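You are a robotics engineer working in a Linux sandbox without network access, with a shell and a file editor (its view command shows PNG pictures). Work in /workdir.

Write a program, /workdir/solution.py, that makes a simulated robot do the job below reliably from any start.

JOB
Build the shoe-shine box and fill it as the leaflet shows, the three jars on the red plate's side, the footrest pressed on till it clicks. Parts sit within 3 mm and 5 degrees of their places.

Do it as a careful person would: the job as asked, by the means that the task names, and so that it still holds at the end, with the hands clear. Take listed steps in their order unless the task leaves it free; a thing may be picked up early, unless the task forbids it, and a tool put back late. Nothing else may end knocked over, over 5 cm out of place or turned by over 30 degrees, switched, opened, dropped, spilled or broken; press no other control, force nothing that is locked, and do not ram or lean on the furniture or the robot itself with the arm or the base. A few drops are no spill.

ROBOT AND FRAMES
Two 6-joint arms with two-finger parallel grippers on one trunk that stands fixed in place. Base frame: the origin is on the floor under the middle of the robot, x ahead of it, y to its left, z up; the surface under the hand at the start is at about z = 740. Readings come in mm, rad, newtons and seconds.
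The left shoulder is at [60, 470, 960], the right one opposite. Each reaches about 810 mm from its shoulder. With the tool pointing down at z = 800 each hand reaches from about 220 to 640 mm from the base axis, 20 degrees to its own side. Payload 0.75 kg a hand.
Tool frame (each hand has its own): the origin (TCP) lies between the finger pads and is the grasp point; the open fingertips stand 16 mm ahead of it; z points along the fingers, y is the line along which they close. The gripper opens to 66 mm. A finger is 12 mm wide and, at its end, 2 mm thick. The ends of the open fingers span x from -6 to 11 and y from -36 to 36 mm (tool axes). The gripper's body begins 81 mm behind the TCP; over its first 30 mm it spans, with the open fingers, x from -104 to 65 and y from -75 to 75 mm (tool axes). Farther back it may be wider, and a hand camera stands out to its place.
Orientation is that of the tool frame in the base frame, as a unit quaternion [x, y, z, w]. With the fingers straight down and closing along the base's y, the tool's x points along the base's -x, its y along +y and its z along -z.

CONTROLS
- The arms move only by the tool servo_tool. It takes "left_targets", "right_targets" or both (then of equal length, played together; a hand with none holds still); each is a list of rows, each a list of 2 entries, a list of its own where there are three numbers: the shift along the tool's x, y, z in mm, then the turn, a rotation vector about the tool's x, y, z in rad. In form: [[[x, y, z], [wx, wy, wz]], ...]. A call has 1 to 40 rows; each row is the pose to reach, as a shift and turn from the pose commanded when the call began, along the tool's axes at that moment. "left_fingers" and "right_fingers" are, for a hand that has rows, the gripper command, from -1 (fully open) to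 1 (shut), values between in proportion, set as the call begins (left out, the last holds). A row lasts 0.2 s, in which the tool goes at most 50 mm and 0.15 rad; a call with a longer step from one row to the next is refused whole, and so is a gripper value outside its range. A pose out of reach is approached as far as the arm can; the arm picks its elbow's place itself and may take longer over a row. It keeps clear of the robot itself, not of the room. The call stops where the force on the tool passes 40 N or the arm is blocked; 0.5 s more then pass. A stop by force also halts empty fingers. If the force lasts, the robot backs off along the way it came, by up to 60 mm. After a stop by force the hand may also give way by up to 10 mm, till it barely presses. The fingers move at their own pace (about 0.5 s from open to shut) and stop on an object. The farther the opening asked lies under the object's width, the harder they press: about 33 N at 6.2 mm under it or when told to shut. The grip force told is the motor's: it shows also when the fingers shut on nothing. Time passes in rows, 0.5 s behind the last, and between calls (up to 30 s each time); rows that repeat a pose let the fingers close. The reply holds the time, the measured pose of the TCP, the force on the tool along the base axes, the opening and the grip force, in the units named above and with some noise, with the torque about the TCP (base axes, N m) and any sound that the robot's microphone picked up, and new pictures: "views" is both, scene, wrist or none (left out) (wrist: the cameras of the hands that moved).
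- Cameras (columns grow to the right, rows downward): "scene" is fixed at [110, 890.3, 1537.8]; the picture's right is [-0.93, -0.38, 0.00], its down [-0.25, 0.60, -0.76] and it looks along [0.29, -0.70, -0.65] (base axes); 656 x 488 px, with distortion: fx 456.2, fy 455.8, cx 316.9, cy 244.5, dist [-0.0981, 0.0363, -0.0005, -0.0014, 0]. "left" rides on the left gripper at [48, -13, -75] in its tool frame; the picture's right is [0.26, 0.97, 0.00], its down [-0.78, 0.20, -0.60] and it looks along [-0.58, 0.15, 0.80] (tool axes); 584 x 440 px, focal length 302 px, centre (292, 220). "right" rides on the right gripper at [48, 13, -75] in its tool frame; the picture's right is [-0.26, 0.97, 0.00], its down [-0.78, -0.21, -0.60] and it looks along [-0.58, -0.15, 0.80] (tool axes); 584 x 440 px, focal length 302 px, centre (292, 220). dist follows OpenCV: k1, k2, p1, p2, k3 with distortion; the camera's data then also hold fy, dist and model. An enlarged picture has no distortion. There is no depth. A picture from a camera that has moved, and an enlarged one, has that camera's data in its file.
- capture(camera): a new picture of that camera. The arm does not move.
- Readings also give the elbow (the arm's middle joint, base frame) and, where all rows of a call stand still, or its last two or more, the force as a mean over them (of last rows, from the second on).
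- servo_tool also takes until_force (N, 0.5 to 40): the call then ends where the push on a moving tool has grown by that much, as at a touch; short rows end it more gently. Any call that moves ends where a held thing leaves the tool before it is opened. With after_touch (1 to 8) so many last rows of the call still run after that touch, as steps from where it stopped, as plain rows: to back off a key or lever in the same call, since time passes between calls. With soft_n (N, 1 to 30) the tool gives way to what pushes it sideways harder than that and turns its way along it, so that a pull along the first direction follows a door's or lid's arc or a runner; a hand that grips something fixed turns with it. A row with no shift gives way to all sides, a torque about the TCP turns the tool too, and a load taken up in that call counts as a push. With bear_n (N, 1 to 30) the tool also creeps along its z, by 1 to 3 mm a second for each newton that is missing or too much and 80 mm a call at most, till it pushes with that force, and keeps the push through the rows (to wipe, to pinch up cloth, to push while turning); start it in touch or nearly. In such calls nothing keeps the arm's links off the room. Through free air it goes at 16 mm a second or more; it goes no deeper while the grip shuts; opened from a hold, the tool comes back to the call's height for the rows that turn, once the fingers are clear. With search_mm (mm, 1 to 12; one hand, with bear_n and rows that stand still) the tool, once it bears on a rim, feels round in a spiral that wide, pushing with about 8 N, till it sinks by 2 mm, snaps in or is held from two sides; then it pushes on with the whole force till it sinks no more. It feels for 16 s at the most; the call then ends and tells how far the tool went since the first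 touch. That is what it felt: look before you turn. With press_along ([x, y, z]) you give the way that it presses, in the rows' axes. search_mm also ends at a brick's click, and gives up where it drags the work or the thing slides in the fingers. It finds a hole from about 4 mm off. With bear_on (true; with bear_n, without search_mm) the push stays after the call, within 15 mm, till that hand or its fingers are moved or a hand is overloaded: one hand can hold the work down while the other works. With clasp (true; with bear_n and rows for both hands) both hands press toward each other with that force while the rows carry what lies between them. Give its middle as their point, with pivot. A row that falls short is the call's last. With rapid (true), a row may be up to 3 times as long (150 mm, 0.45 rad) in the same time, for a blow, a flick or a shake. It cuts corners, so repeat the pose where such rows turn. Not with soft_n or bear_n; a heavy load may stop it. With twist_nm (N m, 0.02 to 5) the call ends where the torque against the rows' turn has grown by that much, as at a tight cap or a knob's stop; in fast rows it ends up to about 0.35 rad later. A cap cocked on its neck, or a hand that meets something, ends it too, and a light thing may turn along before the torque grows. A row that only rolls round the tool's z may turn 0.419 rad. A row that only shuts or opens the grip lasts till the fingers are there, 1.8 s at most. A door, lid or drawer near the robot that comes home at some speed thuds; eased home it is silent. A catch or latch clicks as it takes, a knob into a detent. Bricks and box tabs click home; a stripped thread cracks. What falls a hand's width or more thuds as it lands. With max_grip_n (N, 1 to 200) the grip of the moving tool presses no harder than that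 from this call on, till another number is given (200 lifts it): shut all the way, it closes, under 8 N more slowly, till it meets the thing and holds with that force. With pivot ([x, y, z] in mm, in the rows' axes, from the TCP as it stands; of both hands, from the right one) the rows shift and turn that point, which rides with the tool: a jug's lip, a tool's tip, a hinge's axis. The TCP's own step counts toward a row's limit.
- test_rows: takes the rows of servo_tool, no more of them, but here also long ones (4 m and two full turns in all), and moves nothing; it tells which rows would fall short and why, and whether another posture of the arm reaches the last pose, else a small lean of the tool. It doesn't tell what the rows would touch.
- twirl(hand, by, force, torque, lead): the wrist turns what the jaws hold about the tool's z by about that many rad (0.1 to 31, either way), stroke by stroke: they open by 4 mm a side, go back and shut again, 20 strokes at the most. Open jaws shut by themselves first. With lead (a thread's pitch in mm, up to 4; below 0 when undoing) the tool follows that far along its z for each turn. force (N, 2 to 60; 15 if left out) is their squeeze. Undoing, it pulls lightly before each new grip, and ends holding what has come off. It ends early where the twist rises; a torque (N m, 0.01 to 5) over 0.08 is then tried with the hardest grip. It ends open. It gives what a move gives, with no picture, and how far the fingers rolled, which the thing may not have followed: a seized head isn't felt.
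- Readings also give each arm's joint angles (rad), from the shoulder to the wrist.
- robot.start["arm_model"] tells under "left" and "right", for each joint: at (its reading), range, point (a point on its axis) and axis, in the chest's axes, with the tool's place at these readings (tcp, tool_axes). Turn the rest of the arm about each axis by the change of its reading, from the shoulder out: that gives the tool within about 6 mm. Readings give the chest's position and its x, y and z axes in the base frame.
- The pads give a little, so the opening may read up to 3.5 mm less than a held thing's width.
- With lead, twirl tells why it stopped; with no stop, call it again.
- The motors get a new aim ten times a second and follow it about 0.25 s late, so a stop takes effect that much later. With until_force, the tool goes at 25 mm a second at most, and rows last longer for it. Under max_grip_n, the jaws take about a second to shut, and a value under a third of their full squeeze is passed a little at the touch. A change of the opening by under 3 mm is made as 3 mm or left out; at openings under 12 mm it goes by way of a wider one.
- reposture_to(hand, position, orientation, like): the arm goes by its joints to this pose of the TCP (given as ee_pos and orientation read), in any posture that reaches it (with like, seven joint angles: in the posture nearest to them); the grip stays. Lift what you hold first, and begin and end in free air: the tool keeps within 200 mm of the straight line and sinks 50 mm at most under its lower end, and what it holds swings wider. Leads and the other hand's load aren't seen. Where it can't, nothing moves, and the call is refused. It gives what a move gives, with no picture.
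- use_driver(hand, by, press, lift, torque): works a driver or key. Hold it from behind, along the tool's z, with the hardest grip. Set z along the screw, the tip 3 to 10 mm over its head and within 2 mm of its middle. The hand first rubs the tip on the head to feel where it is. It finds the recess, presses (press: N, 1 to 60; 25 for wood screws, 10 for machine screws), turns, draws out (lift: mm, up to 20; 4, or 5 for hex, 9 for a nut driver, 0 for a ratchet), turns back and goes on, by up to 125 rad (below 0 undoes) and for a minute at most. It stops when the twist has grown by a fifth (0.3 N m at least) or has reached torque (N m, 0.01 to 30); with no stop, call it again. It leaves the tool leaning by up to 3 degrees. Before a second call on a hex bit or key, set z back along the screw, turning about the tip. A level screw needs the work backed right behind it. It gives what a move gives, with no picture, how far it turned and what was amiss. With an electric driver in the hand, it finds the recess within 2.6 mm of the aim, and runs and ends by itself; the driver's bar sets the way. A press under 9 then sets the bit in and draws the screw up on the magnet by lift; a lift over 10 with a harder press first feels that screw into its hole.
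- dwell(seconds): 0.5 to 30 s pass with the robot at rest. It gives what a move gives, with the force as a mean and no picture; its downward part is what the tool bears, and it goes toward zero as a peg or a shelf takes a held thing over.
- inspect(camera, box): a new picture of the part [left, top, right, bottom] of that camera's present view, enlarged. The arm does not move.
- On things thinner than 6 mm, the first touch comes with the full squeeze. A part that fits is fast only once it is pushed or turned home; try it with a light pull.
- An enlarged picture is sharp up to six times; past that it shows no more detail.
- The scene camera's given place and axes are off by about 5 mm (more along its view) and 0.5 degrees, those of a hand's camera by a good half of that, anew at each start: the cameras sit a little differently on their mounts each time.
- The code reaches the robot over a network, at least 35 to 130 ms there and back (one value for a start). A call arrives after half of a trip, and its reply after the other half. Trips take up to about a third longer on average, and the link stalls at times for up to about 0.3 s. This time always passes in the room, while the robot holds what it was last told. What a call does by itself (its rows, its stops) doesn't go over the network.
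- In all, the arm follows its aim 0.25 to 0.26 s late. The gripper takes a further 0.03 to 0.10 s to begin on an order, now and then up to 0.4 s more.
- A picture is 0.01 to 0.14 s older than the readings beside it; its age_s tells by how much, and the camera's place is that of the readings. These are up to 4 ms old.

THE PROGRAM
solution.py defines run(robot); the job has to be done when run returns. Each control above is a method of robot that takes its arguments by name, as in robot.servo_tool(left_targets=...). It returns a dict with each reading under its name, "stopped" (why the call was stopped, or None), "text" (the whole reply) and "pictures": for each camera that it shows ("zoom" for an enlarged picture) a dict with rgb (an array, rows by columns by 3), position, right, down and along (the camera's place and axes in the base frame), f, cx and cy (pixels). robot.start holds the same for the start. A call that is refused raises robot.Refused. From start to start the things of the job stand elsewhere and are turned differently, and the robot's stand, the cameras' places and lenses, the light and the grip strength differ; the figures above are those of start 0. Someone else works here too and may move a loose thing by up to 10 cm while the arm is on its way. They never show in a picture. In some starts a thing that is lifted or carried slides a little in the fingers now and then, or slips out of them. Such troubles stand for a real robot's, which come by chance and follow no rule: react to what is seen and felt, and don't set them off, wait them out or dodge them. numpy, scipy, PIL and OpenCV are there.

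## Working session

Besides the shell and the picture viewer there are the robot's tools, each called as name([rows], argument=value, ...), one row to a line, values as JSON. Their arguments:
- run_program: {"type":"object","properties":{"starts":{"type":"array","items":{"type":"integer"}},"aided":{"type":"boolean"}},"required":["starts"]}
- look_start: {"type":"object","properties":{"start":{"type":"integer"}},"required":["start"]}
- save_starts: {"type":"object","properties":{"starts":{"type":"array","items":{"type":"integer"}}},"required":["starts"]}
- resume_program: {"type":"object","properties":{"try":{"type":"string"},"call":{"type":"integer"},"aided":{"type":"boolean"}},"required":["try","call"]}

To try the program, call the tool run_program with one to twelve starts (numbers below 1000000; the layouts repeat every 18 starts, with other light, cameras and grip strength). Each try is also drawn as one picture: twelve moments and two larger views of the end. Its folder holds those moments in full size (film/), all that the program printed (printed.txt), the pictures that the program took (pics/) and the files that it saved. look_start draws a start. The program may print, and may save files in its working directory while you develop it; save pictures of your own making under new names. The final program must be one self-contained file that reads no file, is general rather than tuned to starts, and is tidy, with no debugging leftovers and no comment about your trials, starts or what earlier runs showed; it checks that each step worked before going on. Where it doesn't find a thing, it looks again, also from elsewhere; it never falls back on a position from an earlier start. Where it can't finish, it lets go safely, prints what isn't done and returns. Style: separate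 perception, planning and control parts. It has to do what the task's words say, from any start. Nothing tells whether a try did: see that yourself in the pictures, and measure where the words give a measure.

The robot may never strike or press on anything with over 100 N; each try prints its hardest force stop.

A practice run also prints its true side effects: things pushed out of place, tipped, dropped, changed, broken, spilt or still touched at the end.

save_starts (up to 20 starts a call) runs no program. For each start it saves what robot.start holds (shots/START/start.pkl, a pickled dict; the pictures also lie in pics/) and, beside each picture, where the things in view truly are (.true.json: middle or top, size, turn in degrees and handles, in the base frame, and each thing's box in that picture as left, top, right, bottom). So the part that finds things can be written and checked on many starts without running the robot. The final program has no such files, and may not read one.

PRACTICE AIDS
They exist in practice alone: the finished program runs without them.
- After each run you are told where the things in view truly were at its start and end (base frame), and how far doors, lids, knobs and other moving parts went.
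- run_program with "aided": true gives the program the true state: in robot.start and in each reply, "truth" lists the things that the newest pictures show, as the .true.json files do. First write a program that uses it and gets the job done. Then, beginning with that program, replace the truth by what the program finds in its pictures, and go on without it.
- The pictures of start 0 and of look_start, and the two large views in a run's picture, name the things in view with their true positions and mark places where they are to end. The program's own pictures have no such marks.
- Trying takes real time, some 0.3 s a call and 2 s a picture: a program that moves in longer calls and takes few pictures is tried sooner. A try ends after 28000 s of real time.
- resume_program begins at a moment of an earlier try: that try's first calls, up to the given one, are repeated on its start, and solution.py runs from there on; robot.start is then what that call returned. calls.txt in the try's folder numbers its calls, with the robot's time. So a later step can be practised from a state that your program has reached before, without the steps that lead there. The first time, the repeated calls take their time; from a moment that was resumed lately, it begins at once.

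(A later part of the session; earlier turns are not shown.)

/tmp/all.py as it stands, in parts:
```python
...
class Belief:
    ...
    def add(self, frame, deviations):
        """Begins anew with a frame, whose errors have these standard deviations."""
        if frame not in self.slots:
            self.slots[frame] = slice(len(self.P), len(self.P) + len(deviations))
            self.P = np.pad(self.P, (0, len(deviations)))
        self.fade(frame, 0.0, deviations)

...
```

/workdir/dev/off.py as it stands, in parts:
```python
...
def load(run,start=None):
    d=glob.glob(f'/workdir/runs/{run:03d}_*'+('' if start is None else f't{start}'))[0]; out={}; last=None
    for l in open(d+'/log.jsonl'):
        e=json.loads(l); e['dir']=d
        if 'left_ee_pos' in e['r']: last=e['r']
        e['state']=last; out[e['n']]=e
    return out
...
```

```bash
cd /workdir; cat src/k_*; cat dev/x5.py dev/x6.py dev/x8.py dev/rec.py
```

```text
# ======================================================================================
# Control: going, looking, taking and handing over
# ======================================================================================

SURVEY = {
    "left": ((400, 100, 1020, -25, -10), (400, 130, 950, -40, 15), (300, 100, 1020, -25, -10), (400, 100, 960, 0, -25),
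             (500, 220, 1020, -75, -10), (350, 340, 1020, -25, -25), (400, 520, 1020, -25, -25),
             (400, 520, 960, 0, -25), (550, 400, 960, 75, -25), (400, 340, 1020, 0, -25), (330, 200, 980, 5, 30)),
    "right": ((350, -80, 1020, 0, -10), (400, -60, 950, 40, 15), (300, -80, 1020, 25, -10), (500, -130, 980, 75, 5),
              (350, -260, 1020, 25, -10), (300, -260, 1020, -10, -10), (450, -320, 1020, 0, -25),
              (550, -320, 1020, 75, -10), (600, -440, 960, 75, -10), (570, -500, 960, 40, -5),
              (350, -440, 960, 25, -25)),
}


class Watch:
    """The free hand's camera, kept on a thing that the other hand brings to its `mates`."""

    def __init__(self, mover, holder, mates, points, last):
        self.mover, self.holder, self.body, self.points = mover, holder, holder.held, points
        lookout = Lookout(mover.planner, holder, mates, points, last)
        self.arm, self.subjects, self.postures = lookout.arm, lookout.subjects, iter(lookout)
        self.arm.grip(FULL_GAP)

    def _shows_it(self):
        focus = np.r_[self.points, apply(self.body.world(), self.body.shape.spots)]
        return self.body in self.mover.look(self.arm, self.subjects, focus)[1]

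    def look_anew(self, times=1):
        """Looks from further viewpoints, until so many have shown the thing."""
        for posture in itertools.islice(self.postures, times + 3):
            times -= self.mover.try_go(self.arm, posture) and self._shows_it()
            if not times:
                return True
        return self.body in self.mover.look(self.holder, self.subjects)[1]

    def look(self):
        """Looks again after a move that may have knocked the thing; tells whether it was seen."""
        held = self.holder.held is self.body
        self.mover.belief.loosen(self.body, swivel(self.body) if held else wobble(self.body, 1.0))
        return self._shows_it() or self.look_anew()


class Mover:
    """Moves the arms about the scene and keeps the scene up to date with their cameras."""

    def __init__(self, robot):
        self.rig = Rig(robot)
        self.belief, self.arms = self.rig.belief, self.rig.arms
        self.scene = Scene(self.belief)
        self.planner = Planner(self.rig, self.scene)

    def try_go(self, arm, posture):
        for margin in (14.0, 7.0):
            path = self.planner.route(arm, posture, margin)
            if path is not None:
                return arm.follow(path)
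        return False

    def go(self, arm, T, alone=True):
        """Takes the tool to a pose, moving the other arm out of the way if need be."""
        other, posture = self.rig.other(arm), arm.tool.readings_for(T)
        ways = np.linspace(arm.q, posture, 12)
        if alone and other.held is None and Space(other.bodies, ()).arm(arm, ways).min() < 20:
            self.park(other)
        if not (self.try_go(arm, posture) or self.try_go(arm, posture)):
            raise Setback(f"the {arm.side} arm finds no way")

    def park(self, arm):
        posture = joints_for(arm.side, pose(FINGERS_DOWN, (330, -HANDED[arm.side] * 450, 1030)))
        if norm(arm.q - posture) > 0.1:
            self.try_go(arm, posture)

    def slack(self, body):
        """The covariance of a move that a body may have made since it was last seen."""
        if body is self.scene.floor:
            return leeway(5, 5, 0.1, 0.05, 0.05, 2)
        if body.parent is self.scene.floor:
            return wobble(body, 4)
        if body.parent is not None:
            return swivel(body, 3) + leeway(4, 0.7, 4, 1.5, 0, 1.5, at=inverse(body.T))
        return level_doubt(body.T, 6, 0.5, 0.5, 6)

    def look(self, arm, bodies, focus=None):
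        """Takes a picture, enlarged round the points `focus` if given, and fits the bodies to it.

        Gives the picture and those of the bodies that it showed.
        """
        picture = self.rig.picture(arm, None if focus is None else View(arm.camera, []).frame(focus))
        return picture, [body for body in bodies if self.scene.see(body, picture, slack=self.slack(body))]

    def shoot(self, arm, postures):
        """Pictures from those of some postures that the arm gets to, each with its joint readings."""
        if len(postures):
            self.park(self.rig.other(arm))
            arm.grip(FULL_GAP)
        return [(arm.q, self.rig.picture(arm)) for posture in postures if self.try_go(arm, posture)]

    def fit_floor(self, arm, shots, anew):
        """Takes in the floor as it shows in some shots; gives the share of its edges that fit."""
        fitting = expected = 0
        for n, (q, picture) in enumerate(shots):
            arm.tool.note(q, self.belief)
            if anew and n == 0:
                self.scene.locate_floor(picture)
            match = self.scene.see(self.scene.floor, picture, 0.5)
            fitting += match.support * match.count if match else 0
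            expected += match.count if match else len(Edges(picture, self.scene.floor, self.scene.things, self.scene.floor))
        return fitting / (expected + 40)

    def calibrate(self, arm, shots, floor_known=True):
        """Learns an arm's errors from the floor in its shots, and gives their pictures to keep.

        One false match would mislead all later ones, so it begins with different shots till they agree.
        """
        now, before, best = arm.q, self.belief.save(), (0.25, self.belief.save())
        for anew, first in itertools.product((False, True)[not floor_known:], range(min(len(shots), 4))):
            self.belief.restore(before)
            agreement = self.fit_floor(arm, shots[first:] + shots[:first], anew)
            say('calibrate', arm.side, anew, first, '%.2f' % agreement)
            if agreement > best[0] + 0.1 * (anew and floor_known):
                best = agreement, self.belief.save()
            if agreement > 0.6:
                break
        self.belief.restore(best[1])
        for q, picture in shots:
            arm.tool.note(q, self.belief)
            self.scene.see(self.scene.floor, picture, 0.55)
            picture.keep(self.belief)
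        arm.tool.note(now, self.belief)
        return [picture for _, picture in shots]

    def survey_shots(self, arm):
        return self.shoot(arm, [joints_for(arm.side, pose(tool_turn(heading * RAD, lean * RAD), place))
                                for *place, heading, lean in SURVEY[arm.side]])

    def survey(self):
        """Finds the arms' errors and all the things on the table."""
        pictures = []
        for arm in self.arms:
            shots = self.survey_shots(arm)
            arm.camera.grey = table_tint([picture for _, picture in shots])
            for _, picture in shots:
                picture.relight(arm.camera.grey)
            for (_, picture), finger in itertools.product(shots[:2], arm.fingers.values()):
                self.scene.see(finger, picture)
            pictures += self.calibrate(arm, shots, floor_known=bool(pictures))
        self.scene.find_missing(KIT, pictures)
        for picture in pictures:
            self.belief.remove(picture.camera)
        return pictures

    def pictures_round(self, place):
        """Pictures of the table round a place, from different sides."""
        return [picture for arm in self.arms if arm.held is None
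                for picture in self.calibrate(arm, self.shoot(arm, self.planner.overviews(arm, place)))]

    def search(self, place):
        """Looks for what is missing, first round a place and then all over the table."""
        pictures = self.pictures_round(place)
        self.scene.review(pictures)
        self.scene.find_missing(NEEDED, pictures, (place[:2] - 170, place[:2] + 170), fallen=True)
        if self.scene.missing(NEEDED):
            pictures += [picture for arm in self.arms if arm.held is None for picture in self.calibrate(arm, self.survey_shots(arm))]
            self.scene.find_missing(NEEDED, pictures, fallen=True)
        for picture in pictures:
            self.belief.remove(picture.camera)
        return pictures

    def find_plate(self):
        """Looks at the floor's near side, and turns its frame so that the red plate is at -y."""
        floor = self.scene.floor
        if floor.world()[0, 1] < 0:
            self.belief.turn(floor, pose(rot_z(np.pi)))
        side = np.array([(x, -98, z) for x in np.linspace(-35, 35, 15) for z in (-5, -8, -11)])
        for arm, back in itertools.product(self.arms, (60, 30)):
            spot = apply(floor.world(), (0, -98, 0)) + (-back, -40 * HANDED[arm.side], 150)
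            try:
                self.go(arm, pose(tool_turn(20 * RAD * HANDED[arm.side], 15 * RAD), spot))
            except Setback:
                continue
            self.look(arm, [floor])
            points = apply(floor.world(), side)
            picture, _ = self.look(arm, [], points)
            points = points[picture.shows(points, self.scene.things, floor)]
            if len(points) > 10:
                tints = picture.tint(picture.sample(picture.project(points[None])[0]))
                red, tan = (colour_share(colour, tints).mean() for colour in ("red", "tan"))
                if abs(red - tan) > 0.3:
                    self.belief.turn(floor, pose(rot_z(np.pi * (tan > red))))
                    return
        raise Setback("the red plate cannot be made out")

    def reaches(self, arm, T):
        posture = arm.tool.readings_for(T)
        return joint_room(posture) > 0 and Space(self.planner.standing()).arm(arm, posture[None])[0] > 8

    def close_in(self, arm, body, grasp):
        """Brings the open fingers round a thing, looking at it again and again on the way."""
        arm.grip(grasp.opening)
        for back in (2.2 * BACK_OFF, BACK_OFF):
            stop = body.world() @ grasp.T @ shift(z=-back)
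            if back > BACK_OFF and not self.reaches(arm, stop):
                continue
            self.go(arm, stop)
            picture, seen = self.look(arm, [body])
            if not seen and (back == BACK_OFF or in_sight(body, picture, self.scene.things)[1] > 0.3):
                raise Lost(body)
            if seen and norm((inverse(stop) @ body.world() @ grasp.T)[:2, 3]) > 12:
                raise Setback(f"the {body.kind.name} has moved")
        if len(body.kind.alike) > 1 and not self.scene.check_turn(body, picture):
            raise Setback(f"the {body.kind.name} is turned otherwise")
        arm.glide(body.world() @ grasp.T @ shift(z=-BACK_OFF / 2))
        arm.glide(body.world() @ grasp.T, step=5)
        self.look(arm, [body])
        for _ in range(3):
            if norm((inverse(arm.tool.T) @ body.world() @ grasp.T)[:3, 3]) > 1.5:
                arm.glide(body.world() @ grasp.T)

    def take(self, arm, body, grasp):
        """Takes hold of a thing, which may be in the other hand."""
        self.close_in(arm, body, grasp)
        arm.grip(0)
        if abs(arm.gap - grasp.width + 1.5) > 5:
            self.withdraw(arm, grasp.opening)
            raise Lost(body)
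        arm.hold_gap = arm.gap
        self.belief.attach(body, arm.tool)
        self.belief.loosen(body, leeway(0.7, 1.5, 0.7, 1.5, 1.5, 2.5, at=grasp.T))
        arm.held = body
        if body.kind.round:
            self.belief.turn(body, pose(rot_z(np.arctan2(-body.T[1, 0], body.T[1, 1]))))

    def check_hold(self, arm):
        """Looks how the thing sits in the hand."""
        if arm.held not in self.look(arm, [arm.held, self.scene.floor])[1]:
            self.belief.loosen(arm.held, swivel(arm.held, 2))

    def pick(self, arm, body, grasp):
        self.park(self.rig.other(arm))
        self.take(arm, body, grasp)
        arm.glide(shift(z=40) @ arm.tool.T, free=False)
        self.check_hold(arm)

    def withdraw(self, arm, opening):
        arm.grip(min(opening, FULL_GAP))
        arm.glide(arm.tool.T @ shift(z=-BACK_OFF), free=False)

    def let_go(self, arm, support):
        """Leaves the held thing on its support (None: the table) and draws the hand back."""
        body, arm.held = arm.held, None
        arm.relax()
        self.belief.attach(body, support)
        if body.kind.round:
            body.put(righted(body))
        self.belief.loosen(body, leeway(0.7, 0.7, 0.5, 1, 1, 1))
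        self.withdraw(arm, arm.gap + 14)

    def set_down(self, arm, place, rise):
        """Lowers the held thing until it rests at a pose given in the floor's frame."""
        body, floor = arm.held, self.scene.floor

        def tool_at(height):
            return shift(z=height) @ floor.world() @ place @ inverse(body.T)

        self.go(arm, tool_at(rise + 12))
        self.check_hold(arm)
        watch = Watch(self, arm, [floor], apply(floor.world() @ place, [body.shape.middle]), tool_at(0))
        watch.look_anew(2)
        arm.glide(tool_at(rise + 6), tool_at(7), step=5, free=False)
        watch.look()
        for _ in range(4):
            if norm((arm.tool.T - tool_at(0))[:2, 3]) > 0.7:
                arm.glide(tool_at(4), step=3, free=False)
        for depth in (2, 5, 8):
            arm.glide(tool_at(-depth), step=3, free=False)
            if (arm.tool.T - tool_at(-depth))[2, 3] > 2:
                break
        watch.look()
        corners = np.vstack(body.shape.corners)
        if apply(body.world(), corners)[:, 2].min() > apply(floor.world() @ place, corners)[:, 2].min() + 4:
            raise Setback(f"the {body.kind.name} does not go down")
        return watch

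    def hand_over(self, giver, grasp, meeting):
        body = giver.held
        self.go(giver, meeting)
        self.check_hold(giver)
        self.take(self.rig.other(giver), body, grasp)
        giver.held = None
        self.withdraw(giver, giver.gap + 14)
        self.check_hold(self.rig.other(giver))

    def move_aside(self, body, offset):
        """Takes a thing and sets it down again a little way off."""
        places, grasps = np.array([body.world(), shift(*offset) @ body.world()]), grasps_of(body.kind)
        space = Space(self.planner.standing(body))
        cost, arm, turn, k = min(((costs.min(), arm, *np.unravel_index(costs.argmin(), costs.shape)) for arm in self.arms
                                  for costs in [stop_costs(arm, places[:, None] @ pose(rot_z(body.kind.same)), grasps, 30, space).sum(0)
                                                + [g.cost for g in grasps]]), key=lambda option: option[0])
        if cost == np.inf:
            raise Setback(f"the {body.kind.name} cannot be moved aside")
        self.pick(arm, body, Grasp(pose(rot_z(body.kind.same[turn])) @ grasps[k].T, grasps[k].width))
        self.set_down(arm, inverse(self.scene.floor.world()) @ places[1], 20)
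        self.let_go(arm, None)

    def drag_floor(self, offset):
        """Draws the bare floor along with the shut fingertips in its two near holes."""
        floor, hooks = self.scene.floor, {}
        for arm in self.arms:
            hook = self.planner.hook(arm)
            arm.grip(FULL_GAP / 2)
            self.go(arm, shift(z=40) @ floor.world() @ hook, alone=False)
            self.look(arm, [floor])
            arm.grip(0)
            arm.glide(shift(z=12) @ floor.world() @ hook)
            for _ in range(5):
                arm.glide(floor.world() @ hook, step=3, free=False)
                if (arm.tool.T - floor.world() @ hook)[2, 3] < 3:
                    break
                arm.glide(shift(z=10) @ floor.world() @ hook, free=False)
            hooks[arm] = floor.world() @ hook
        length, way = norm(offset), unit(offset)
        for _ in range(int(length / 3) + 10):
            gone = min((arm.tool.T - hooks[arm])[:2, 3] @ way for arm in self.arms)
            say('drag', [(arm.tool.T - hooks[arm])[:3, 3] for arm in self.arms], [a.force for a in self.arms])
            if gone > length + 1:
                break
            for arm in self.arms:
                arm.strive(shift(*way * min(gone + 6, length + 5)) @ hooks[arm])
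        for arm in self.arms:
            arm.relax()
        self.belief.loosen(floor, leeway(3, 3, 0.1, 0.05, 0.05, 1.5))
        floor.put(shift(*np.mean([(arm.tool.T - hooks[arm])[:2, 3] for arm in self.arms], axis=0) - 2 * way) @ floor.T)
        for arm in self.arms:
            arm.glide(shift(z=70) @ arm.tool.T, free=False)
            arm.grip(FULL_GAP)
            if not self.look(arm, [floor])[1]:
                raise Lost(floor)

def resume(robot,ck):
    Recorder(robot,int(ck[-8:-4])); M=undump('/workdir/runs/'+ck)
    for a in M.arms: a.__dict__.setdefault('hold_gap',0)
    return M
def loop(M,last,room=False):
  try:
    if room: M.make_room(); checkpoint(M,'room')
    for step in M.box.steps[:last]:
        while todo:=[g for g in step if g.body is None]:
            M.persist(lambda: M.advance(todo),lambda: any(g.body for g in todo),12)
            g=M.transfer.goal; checkpoint(M,g.kind.name+str((untwist(inverse(g.T)@g.body.T)/spread(1,1,1,1,1,1)).round(1))+' cpu %.0f'%time.process_time())
    print('through')
  except Exception as e:
    checkpoint(M,'FAIL '+repr(e)); print(''.join(traceback.format_exc().splitlines(True)[-7:]))

def run(robot):
    if isinstance(robot,globals().get('Mock',int)): M=resume(robot,'scenes/%s_ck0000.pkl'%sys.argv[1])
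    else:
        M=Builder(Recorder(robot)); M.survey(); say('missing',{k.name:n for k,n in M.scene.missing(KIT).items()})
    M.find_plate(); checkpoint(M,'surveyed'); loop(M,int(os.environ.get('LAST',9)),True)

def run(robot):
    loop(resume(robot,open('/workdir/dev/ck.txt').read().split()[0]),int(open('/workdir/dev/ck.txt').read().split()[1]))


# ---- dev only: records calls and pictures, checkpoints
import json, time, pickle, os, sys, traceback
np.set_printoptions(suppress=True, linewidth=200, precision=2)
REC = None
class Recorder:
    def __init__(s, robot, first=0):
        global REC; REC = s
        s.r = robot; s.n = first; s.f = open('log.jsonl', 'w'); s.start = robot.start; s.Refused = robot.Refused; s.t = robot.start.get('t', 0)
        s.rec('start', {}, robot.start)
    def rec(s, name, kw, r):
        d = {k: v for k, v in r.items() if k not in ('pictures', 'arm_model')}; s.t = r.get('t', s.t)
        if name != 'start':
          for c, p in r.get('pictures', {}).items():
            cv2.imwrite(f'p{s.n:04d}_{c}.png', p['rgb'][:, :, ::-1], [cv2.IMWRITE_PNG_COMPRESSION, 1])
        d['pics'] = {c: {k: v for k, v in p.items() if k != 'rgb'} for c, p in r.get('pictures', {}).items()}
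        s.f.write(json.dumps(dict(n=s.n, wall=time.time(), cpu=time.process_time(), call=name, kw=kw, r=d), default=lambda o: o.tolist()) + '\n'); s.f.flush()
        if r.get('stopped') or any('out of reach' in k or 'sound' in k or 'heard' in k for k in r):
            say('  !', name, r.get('stopped'), {k: str(v)[:90] for k, v in r.items() if 'out of reach' in k or 'sound' in k or 'heard' in k})
    def __getattr__(s, name):
        if name.startswith('__'): raise AttributeError(name)
        def f(**kw):
            try: r = getattr(s.r, name)(**kw)
            except s.Refused as e: say('  ! refused', name, str(e)[:200]); raise
            s.n += 1; s.rec(name, kw, r); return r
        return f
def say(*a):
    with open('say.txt', 'a') as f: print('[%d]' % REC.n, *a, file=f)
def _named():
    d = {id(v): k for k, v in globals().items() if isinstance(v, (type, Kind, Shape))}
    for k, v in list(globals().items()):
        if isinstance(v, Kind): d[id(v.shape)] = k + '.shape'
    for g in (-1, 1): d[id(FINGER[g])] = 'FINGER[%d]' % g; d[id(FINGER[g].shape)] = 'FINGER[%d].shape' % g
    d[id(REC)] = 'REC'
    return d
def dump(obj, name):
    d = _named()
    class P(pickle.Pickler):
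        def persistent_id(s, o): return d.get(id(o))
    with open(name, 'wb') as f: P(f).dump(obj)
def undump(name):
    class U(pickle.Unpickler):
        def persistent_load(s, k): return eval(k, globals())
    return U(open(name, 'rb')).load()
def checkpoint(obj, what=''):
    dump(obj, 'ck%04d.pkl' % REC.n); say('CHECKPOINT', what, 't=%.0f' % REC.t)
_see = Scene.see
def _logged_see(self, body, picture, least=0.45, slack=None):
    if not isinstance(picture.camera.parent, type(None)):
        with open('cases.pkl', 'ab') as f: pickle.dump(dict(n=REC.n, kind=body.kind.name, me=self.things.index(body) if body in self.things else -1, cam=picture.camera.world(), grey=picture.grey, doubt=self.belief.doubt(body, picture.camera), slack=slack, held=body.parent is not None and body.parent is not self.floor, things=[(b.kind.name, b.world(), b.parent is self.floor) for b in self.things], screens=[(_named()[id(b.kind)], b.world()) for b in picture.screens]), f)
    T0 = body.world().copy(); sd = np.sqrt(np.diag(self.belief.doubt(body, picture.camera))); got = []
    _M = Match.__init__
    def spy(m, *a, **k): _M(m, *a, **k); got.append(m)
    Match.__init__ = spy
    try: m = _see(self, body, picture, least, slack)
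    finally: Match.__init__ = _M
    g = m or max(got, key=lambda g: g.support); d = untwist(inverse(T0) @ g.T)
    if hasattr(g,"fits") and g.count:
        with open('see.txt', 'a') as f: print('[%d]' % REC.n, body.kind.name, 'NO' if not m else 'OK' if m is got[0] else 'MOVED', '/'.join('%.2f' % g.support for g in got), 'n %d s %.1f' % (g.count, g.strain), d[:3].round(1), (d[3:] / RAD).round(1), 'sd', sd[:3].round(1), (sd[3:] / RAD).round(1), file=f)
        with open('edges.pkl', 'ab') as f: pickle.dump((REC.n, body.kind.name, m is not None, np.vstack([np.c_[e.pixels, e.along] for e in g.edges]).astype(np.float32), g.fits.astype(np.float32)), f)
    return m
Scene.see = _logged_see
```

```bash
cd /workdir; cat dev/mock.py; cat dev/dryall.sh dev/build.sh dev/ed.py dev/t6.py
```

```text
# ---- dev only: a kinematic stand-in for the robot; seeing always succeeds
class Mock:
    class Refused(Exception): pass
    def __init__(s): s.start = {'t': 0}; s.t = 0; s.M = None
    def bind(s, M):
        s.M = M; s.q = {a.side: a.q.copy() for a in M.arms}; s.gap = {a.side: a.gap for a in M.arms}
        s.C = {a.side: None if a.command is None else a.command.copy() for a in M.arms}
    def reply(s):
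        r = dict(t=s.t, stopped=None, pictures={}, text='')
        for k in SIDES:
            T = tool_pose(k, s.q[k]); r.update({k + '_ee_pos': T[:3, 3], k + '_orientation': Rotation.from_matrix(T[:3, :3]).as_quat(), k + '_joint angles': np.insert(s.q[k], 2, 0), k + '_finger_gap': s.gap[k], k + '_ft_force': [0, 0, 0]})
        return r
    def reposture_to(s, hand, position, orientation, like): s.C[hand] = pose(Rotation.from_quat(orientation).as_matrix(), position); return s.reply()
    def servo_tool(s, **kw):
        for a in s.M.arms:
            rows = kw.get(a.side + '_targets')
            if not rows: continue
            assert len(rows) <= 40; s.t += .5 + .2 * len(rows); last = np.eye(4)
            for r in rows:
                T = twist(np.ravel(r)); d = untwist(inverse(last) @ T); last = T
                assert norm(d[:3]) <= 50 and norm(d[3:]) <= .15, d
                aim = joints_for(a.side, s.C[a.side] @ T); s.q[a.side] = np.clip(s.q[a.side], aim - a.lag(aim, np.ones(6)), aim - a.lag(aim, -np.ones(6)))
                h = a.held
                if h is not None:
                    F = s.M.scene.floor.world(); W = a.tool.true_pose(s.q[a.side]) @ h.T; L = inverse(F) @ W; low = apply(W, np.vstack(h.shape.corners))[:, 2].min()
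                    low -= F[2, 3] - (0 if (np.abs(L[:2, 3]) < (145, 98)).all() else 20)
                    if getattr(s.M, 'transfer', None):
                        L = inverse(s.M.transfer.goal.T) @ L
                        if norm(L[:2, 3]) < 8 and not h.kind.round: low = L[2, 3]
                    if low < 0: s.q[a.side] = a.tool.readings_for(shift(z=-low) @ a.tool.true_pose(s.q[a.side]))
            s.C[a.side] = s.C[a.side] @ last
            f = kw.get(a.side + '_fingers')
            if f is not None:
                line = apply(a.tool.T, [(x, y, z) for y in np.arange(-33, 33.1, .5) for z in (0, 7, 14) for x in (-4, 3, 9)]); w = 0
                for b in s.M.scene.things:
                    ins = b.shape.distance(apply(inverse(b.world()), line)).reshape(-1, 9).min(1) < 0
                    if ins.any(): w = max(w, np.ptp(np.flatnonzero(ins)) * .5 - 1)
                s.gap[a.side] = max((1 - f) * 33, min(w, s.gap[a.side]))
        return s.reply()
    def dwell(s, **kw): return s.reply()
    def capture(s, camera, box=None):
        p = dict(rgb=np.full((440, 584, 3), 128, np.uint8), f=FOCAL, cx=292, cy=220); return dict(pictures={camera: p, 'zoom': p})
    inspect = capture
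class _Seen: support, count, strain = .8, 100, 1.
Scene.check_turn = lambda *a: True
def _mock_see(self, body, picture, least=.45, slack=None):
    e = Edges(picture, body, self.things, body)
    if len(e) < 10: return None
    self.belief.update(body, picture.camera, inverse(picture.camera.world()) @ body.world(), e.promise()); return _Seen
Scene.see = _mock_see
def _plate(self):
    if (self.scene.floor.world()[0, 1] < 0) != (sys.argv[1:] == ['12']): self.belief.turn(self.scene.floor, pose(rot_z(np.pi)))
Mover.find_plate = _plate
def _norecover(self, e): raise RuntimeError(str(e))
Builder.recover = _norecover
_undump = undump
def undump(name):
    o = _undump(name); MOCK.bind(o[0] if isinstance(o, tuple) else o); return o
cv2.imwrite = lambda *a: None
if __name__ == '__main__':
    MOCK = Mock(); os.makedirs('/tmp/mock%d' % os.getpid()); os.chdir('/tmp/mock%d' % os.getpid()); run(MOCK); print(open('say.txt').read()); os.system('rm -rf /tmp/mock_%s; mv /tmp/mock%d /tmp/mock_%s' % (''.join(sys.argv[1:]), os.getpid(), ''.join(sys.argv[1:])))
#!/bin/bash
cd /workdir; echo "$@" | tr ' ' '\n' | xargs -P2 -I{} sh -c 'dev/dry.sh {} > /tmp/out_{} 2>&1'; for l in "$@"; do python3 dev/sum.py /tmp/mock_$l/say.txt; done
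#!/bin/bash
# build.sh [dev files...]: solution.py = src/*.py + the dev files
cd /workdir; cat src/*.py "$@" > solution.py; python3 -m py_compile solution.py
import glob
def _f(f): return '/workdir/'+f if '/' in f else glob.glob('/workdir/src/'+f+'*')[0]
def sub(f,a,b,cnt=1):
    f=_f(f); s=open(f).read(); assert a in s,(f,a); open(f,'w').write(s.replace(a,b,cnt))
def cut(f,a,b,new):
    f=_f(f); s=open(f).read(); i=s.index(a); j=s.index(b,i) if b else len(s); open(f,'w').write(s[:i]+new+s[j:])
exec(open('/workdir/dev/off.py').read())
exec('def checkpoint'+open('/workdir/dev/rec.py').read().split('def checkpoint')[1])
# t6.py RUN:START... replays a logged survey through the present code; saves scenes
import resource
for a in sys.argv[1:]:
    run,start=map(int,a.split(':')); L=load(run,start); os.makedirs('/tmp/t6_%d'%start,exist_ok=True); os.chdir('/tmp/t6_%d'%start); os.system('rm -f *'); t0=time.process_time()
    class R: n=0; t=0
    REC=R; shots={s:[e for e in L.values() if e['call']=='capture' and e['kw']['camera']==s and e['n']<=int(os.environ.get('N',48))] for s in SIDES}
    M=Builder(Fake(L[0]['r']))
    def ss(arm):
        out=[]
        for e in shots[arm.side]:
            M.rig.note(e['state']); out.append((arm.q,Picture(data(e),arm.camera,[*arm.fingers.values(),*M.rig.other(arm).bodies])))
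        return out
    M.survey_shots=ss; P=M.survey(); del M.survey_shots; M.rig.robot=REC
    tr=truth(start); err=[]
    for t in tr:
        b=min(M.scene.things,key=lambda b:norm(apply(b.world(),b.shape.middle)[:2]-t['centre'][:2])); d=norm(apply(b.world(),b.shape.middle)[:2]-t['centre'][:2])
        if d>14 and t['size'][0]<300 and 'rack' not in t['name']: err.append((t['name'],t['centre'][:2],round(d)))
    print(a,{k.name:n for k,n in M.scene.missing(KIT).items()},err,[l.split()[2:] for l in open('say.txt')],'%.0fs %dMB'%(time.process_time()-t0,resource.getrusage(0).ru_maxrss/1e3),flush=True)
    dump(M,'/workdir/runs/scenes/%d_ck0000.pkl'%(start%18)); dump((M,P),'/tmp/survey_%d.pkl'%start)
```

```bash
cd /workdir; cat runs/026_start*/see.txt | awk '$2=="box"{split($5,a,"/"); n=$7; s=a[1]; if(n>=40){b=int(s*20); h[b]++}} END{for(i=0;i<=20;i++) if(h[i]) printf "%.2f:%d ", i/20,h[i]; print ""}'; grep -h '"left_finger_gap"' runs/026_start26/log.jsonl | python3 -c "
import sys,json
last=None
for l in sys.stdin:
    e=json.loads(l)
    for s in ('left','right'):
        if e['kw'].get(s+'_fingers')==1: print(e['r'][s+'_finger_gap'],end=' ')
"; echo; python3 - <<'E'
import json,glob
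for f in sorted(glob.glob('/workdir/shots/*/pics/*scene.true.json'))[:3]+sorted(glob.glob('/workdir/shots/*/*scene.true.json'))[:3]:
    t=json.load(open(f)); t=t if isinstance(t,list) else t.get('things',t)
    print([ (x['name'],x.get('size'),x.get('centre')) for x in t if 'rack' in x['name']])
E
grep -h -B1 -A3 "left the tool" runs/02*/say.txt | cut -c1-200 | head -30; cat dev/calls.py dev/off.py
```

```text
0.00:13 0.05:134 0.10:95 0.15:43 0.20:44 0.25:22 0.30:38 0.35:75 0.40:167 0.45:346 0.50:452 0.55:627 0.60:412 0.65:270 0.70:156 0.75:99 0.80:76 0.85:67 0.90:34 0.95:4 
27.2 26.9 27.0 26.9 27.0 9.2 9.2 9.2 8.8 8.8 8.8 5.1 5.1 5.1 9.4 26.9 26.9 
[]
[]
[]
[882] stage
[883]   ! servo_tool stopped in row 8 (right hand): the held thing left the tool; the commanded pose is now the measured one {}
[884] SETBACK the brush is not where it was
[893] calibrate left False 0 0.51
[893] calibrate left False 1 0.49
--
[978] pick bottle left [  0.2   -0.75 109.25  -2.35   1.81   0.31]
[992]   ! servo_tool stopped in row 6 (left hand): the held thing left the tool; the commanded pose is now the measured one {}
[993] SETBACK the bottle is not where it was
[1004] calibrate left False 0 0.63
[1016] calibrate right False 0 0.65
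--
[1270] pick footrest right [-14.34   0.    23.3   -0.    -2.88  -0.  ]
[1282]   ! servo_tool stopped in row 9 (right hand): the held thing left the tool; the commanded pose is now the measured one {}
[1283] SETBACK the footrest is not where it was
[1292] calibrate left False 0 0.45
[1292] calibrate left False 1 0.45
import json,glob,sys,numpy as np
np.set_printoptions(suppress=True,precision=2,linewidth=200)
f=glob.glob('/workdir/runs/%03d_*t%s/log.jsonl'%(int(sys.argv[1]),sys.argv[2]))[0]
for l in open(f):
    x=json.loads(l); r=x['r']
    if int(sys.argv[3])<=x['n']<=int(sys.argv[4]):
        s='left' if 'left_targets' in x['kw'] or 'left' in x['kw'].values() else 'right'
        if x['call'] in('capture','inspect'): print(x['n'],x['call'],s); continue
        print(x['n'],x['call'][:5],s[0],len(x['kw'].get(s+'_targets',[])),x['kw'].get(s+'_fingers',''),np.round(r[s+'_ee_pos'],1),np.delete(r[s+'_joint angles'],2),'gap',r[s+'_finger_gap'],'F',np.round(r[s+'_ft_force']),r.get('heard') or '',(r.get('stopped') or '')[:70])
# offline helpers on top of the real code
import glob,json,pickle,sys,time
exec(compile(''.join(open(f).read() for f in sorted(glob.glob('/workdir/src/*.py'))),'/tmp/all.py','exec'))
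open('/tmp/all.py','w').write(''.join(open(f).read() for f in sorted(glob.glob('/workdir/src/*.py'))))
np.set_printoptions(suppress=True,linewidth=200,precision=2)
def load(run,start=None):
    d=glob.glob(f'/workdir/runs/{run:03d}_*'+('' if start is None else f't{start}'))[0]; out={}; last=None
    for l in open(d+'/log.jsonl'):
        e=json.loads(l); e['dir']=d
        if 'left_ee_pos' in e['r']: last=e['r']
        e['state']=last; out[e['n']]=e
    return out
def data(e):
    cam=list(e['r']['pics'])[0]; p=dict(e['r']['pics'][cam]); p['rgb']=cv2.imread(f"{e['dir']}/p{e['n']:04d}_{cam}.png")[:,:,::-1]; return p
def draw(pic,bodies,blockers,k=1,text='',gain=1.3):
    im=(255*(pic.smooth.clip(0,255)/255.)**(1/gain)).astype(np.uint8)[:,:,::-1].copy()
    if k!=1: im=cv2.resize(im,None,fx=k,fy=k,interpolation=cv2.INTER_CUBIC)
    for b in bodies:
        E=Edges(pic,b,b.world(),blockers)
        if not len(E): continue
        o,c=E.nearest(2)
        for u,t,a,w in zip(E.pixels,E.along,o,c):
            p,q=[tuple((((u+s*1.2*t+.5)*k-.5)*16).round().astype(int)) for s in(-1,1)]
            cv2.line(im,p,q,(0,255,255) if abs(a)<1 and w>.3 else (255,0,255),1,cv2.LINE_8,4)
    cv2.putText(im,text,(3,14),0,0.5,(255,255,255)); return im
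def sheet(ims,cols=3,name='a'):
    h=max(i.shape[0] for i in ims); w=max(i.shape[1] for i in ims); W=np.zeros((h*((len(ims)+cols-1)//cols),w*cols,3),np.uint8)
    for k,i in enumerate(ims): W[h*(k//cols):h*(k//cols)+i.shape[0],w*(k%cols):w*(k%cols)+i.shape[1]]=i
    cv2.imwrite(f'/workdir/dev/v/{name}.png',W)
def truth(start):
    seen={}
    for c in ['scene','left','right']:
        for t in json.load(open(f'/workdir/shots/{start%18}/pics/000_{c}.true.json'))['things']: seen[(t['name'],tuple(t['centre']))]=t
    return list(seen.values())
class Fake:
    Refused=Exception
    def __init__(s,r): s.start=r
exec(open('/workdir/dev/rec.py').read().split('def checkpoint')[0])
def cases(pattern,kinds=None):
    for d in sorted(glob.glob('/workdir/runs/'+pattern)):
        if not os.path.exists(d+'/cases.pkl'): continue
        f=open(d+'/cases.pkl','rb'); L={}
        for l in open(d+'/log.jsonl'):
            if '"pics": {"' in l: e=json.loads(l); e['dir']=d; L[e['n']]=e
        while 1:
            try: c=pickle.load(f)
            except EOFError: break
            if c['n'] in L and c['me']>=0 and (kinds is None or any(k in c['kind'] for k in kinds)): c['e']=L[c['n']]; c['id']='%s:%d'%(d.split('start')[-1],c['n']); c['zoom']=c['e']['call']=='inspect'; yield c
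def setup(c):
    K={v.name:v for v in globals().values() if isinstance(v,Kind)}; cam=Camera(c['cam'],None); cam.grey=c['grey']
    pic=Picture(data(c['e']),cam,[Body(eval(k),T) for k,T in c['screens']]); pic.grey=c['grey']; things=[Body(K[k],T) for k,T,_ in c['things']]
    for b,t in zip(things,c['things']):
        if t[2]: b.attach(things[0])
    return pic,things[c['me']],things
def crop(pic,m,k=330,text='',marks=True):
    px=np.vstack([e.pixels for e in m.edges]); c=(px.min(0)+px.max(0))/2; s=k/(np.ptp(px,axis=0).max()*1.25+10); A=np.array([[s,0,k/2-s*c[0]],[0,s,k/2-s*c[1]]])
    im=cv2.warpAffine((255*(pic.smooth.clip(0,255)/255.)**.65).astype(np.uint8)[:,:,::-1],A,(k,k),flags=cv2.INTER_CUBIC)
    for u,t,w in zip(px,np.vstack([e.along for e in m.edges]),m.fits if marks else []):
        p,q=[tuple(((A@np.r_[u+g*1.5/s*t,1])*16).round().astype(int)) for g in(-1,1)]; cv2.line(im,p,q,(0,255,255) if w>.3 else (255,0,255),1,cv2.LINE_8,4)
    cv2.putText(im,text,(3,14),0,.45,(255,255,255)); return im
```

```bash
cd /workdir; for s in 20 21 25 26 27; do awk -v S=$s '$2=="box"{c=substr($1,2)+0; cnt[c]++; split($5,a,"/"); m=a[1]; if(a[2]>m)m=a[2]; sup[c]=m; nn[c]=$7} END{printf "%s: ",S; t=0; for(c=50;c<1500;c++) if(cnt[c]==1&&nn[c]>=40){t++; if(sup[c]<0.40) printf "%d:%.2f/%d ",c,sup[c],nn[c]}; print " of",t}' runs/026_start$s/see.txt; done; python3 dev/calls.py 26 21 882 884;python3 dev/calls.py 26 25 991 993; python3 dev/calls.py 26 25 1280 1284; python3 - <<'E'
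import json,glob
seen=set()
for f in sorted(glob.glob('/workdir/shots/*/pics/*.true.json')):
    for x in json.load(open(f))['things']:
        if x['name'] not in seen: seen.add(x['name']); print(x['name'],x.get('size'),end='; ')
E
```

```text
20:  of 46
21: 365:0.37/113 499:0.38/86 547:0.33/208 687:0.37/341 695:0.34/487 792:0.36/393 797:0.36/382 856:0.35/297  of 194
25: 892:0.38/244  of 262
26:  of 137
27: 479:0.33/84 524:0.32/304 551:0.38/181 888:0.38/297 894:0.38/445 896:0.38/432 915:0.37/71 921:0.39/69 978:0.38/123 1002:0.33/50 1014:0.39/187 1022:0.39/389 1025:0.38/385 1027:0.32/397 1029:0.27/365 1033:0.30/431 1088:0.36/381 1166:0.36/387  of 261
882 capture right
883 servo r 13  [338.4 -84.9 861.8] [0.81 0.54 1.5  0.35 1.14 0.64] gap 0.0 F [1. 2. 1.]  stopped in row 8 (right hand): the held thing left the tool; the comma
884 repos r 0  [338.6 -85.1 861.8] [0.81 0.54 1.5  0.35 1.14 0.64] gap 0.0 F [-0. -0. -1.]  
991 servo l 3 1.0 [473.5  81.  862.8] [ 0.81  0.81  0.98 -0.15  1.28  1.1 ] gap 22.9 F [ 4. -4.  7.]  
992 servo l 7  [473.3  80.9 897.1] [ 0.81  0.78  0.91 -0.14  1.38  1.08] gap 0.0 F [-4.  5. -1.]  stopped in row 6 (left hand): the held thing left the tool; the comman
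993 repos l 0  [473.2  81.  897.1] [ 0.8   0.78  0.91 -0.14  1.38  1.08] gap 0.0 F [ 6. -6. -0.]  
1280 servo r 3  [ 299.3 -343.3  763.9] [0.31 0.28 2.45 0.58 0.45 1.22] gap 52.6 F [ 3. -1.  0.]  
1281 servo r 3 1.0 [ 300.2 -342.8  764.1] [0.31 0.28 2.45 0.59 0.45 1.22] gap 51.5 F [4. 2. 1.]  
1282 servo r 9  [ 303.2 -356.2  810.1] [0.27 0.1  2.44 0.41 0.61 1.37] gap 0.0 F [-2. -1. -0.]  stopped in row 9 (right hand): the held thing left the tool; the comma
1283 repos r 0  [ 303.4 -356.   810.2] [0.27 0.1  2.44 0.41 0.61 1.36] gap 0.0 F [-2. -1. -4.]  
1284 servo r 14  [ 329.1 -452.9 1031.5] [ 0.07 -0.3   1.98 -0.    1.44  0.07] gap 0.0 F [ 1.  1. -4.]  
box floor [290.0, 197.0, 20.0]; long green panel [233.0, 10.0, 46.0]; short green panel [139.0, 10.0, 46.0]; slotted divider [153.0, 6.0, 46.0]; brown rail [28.0, 190.0, 12.0]; handle board [247.0, 10.0, 135.0]; corner post [28.0, 28.0, 70.0]; black cream jar [47.0, 47.0, 62.0]; brown cream jar [47.0, 47.0, 62.0]; white cream jar [47.0, 47.0, 62.0]; 
```

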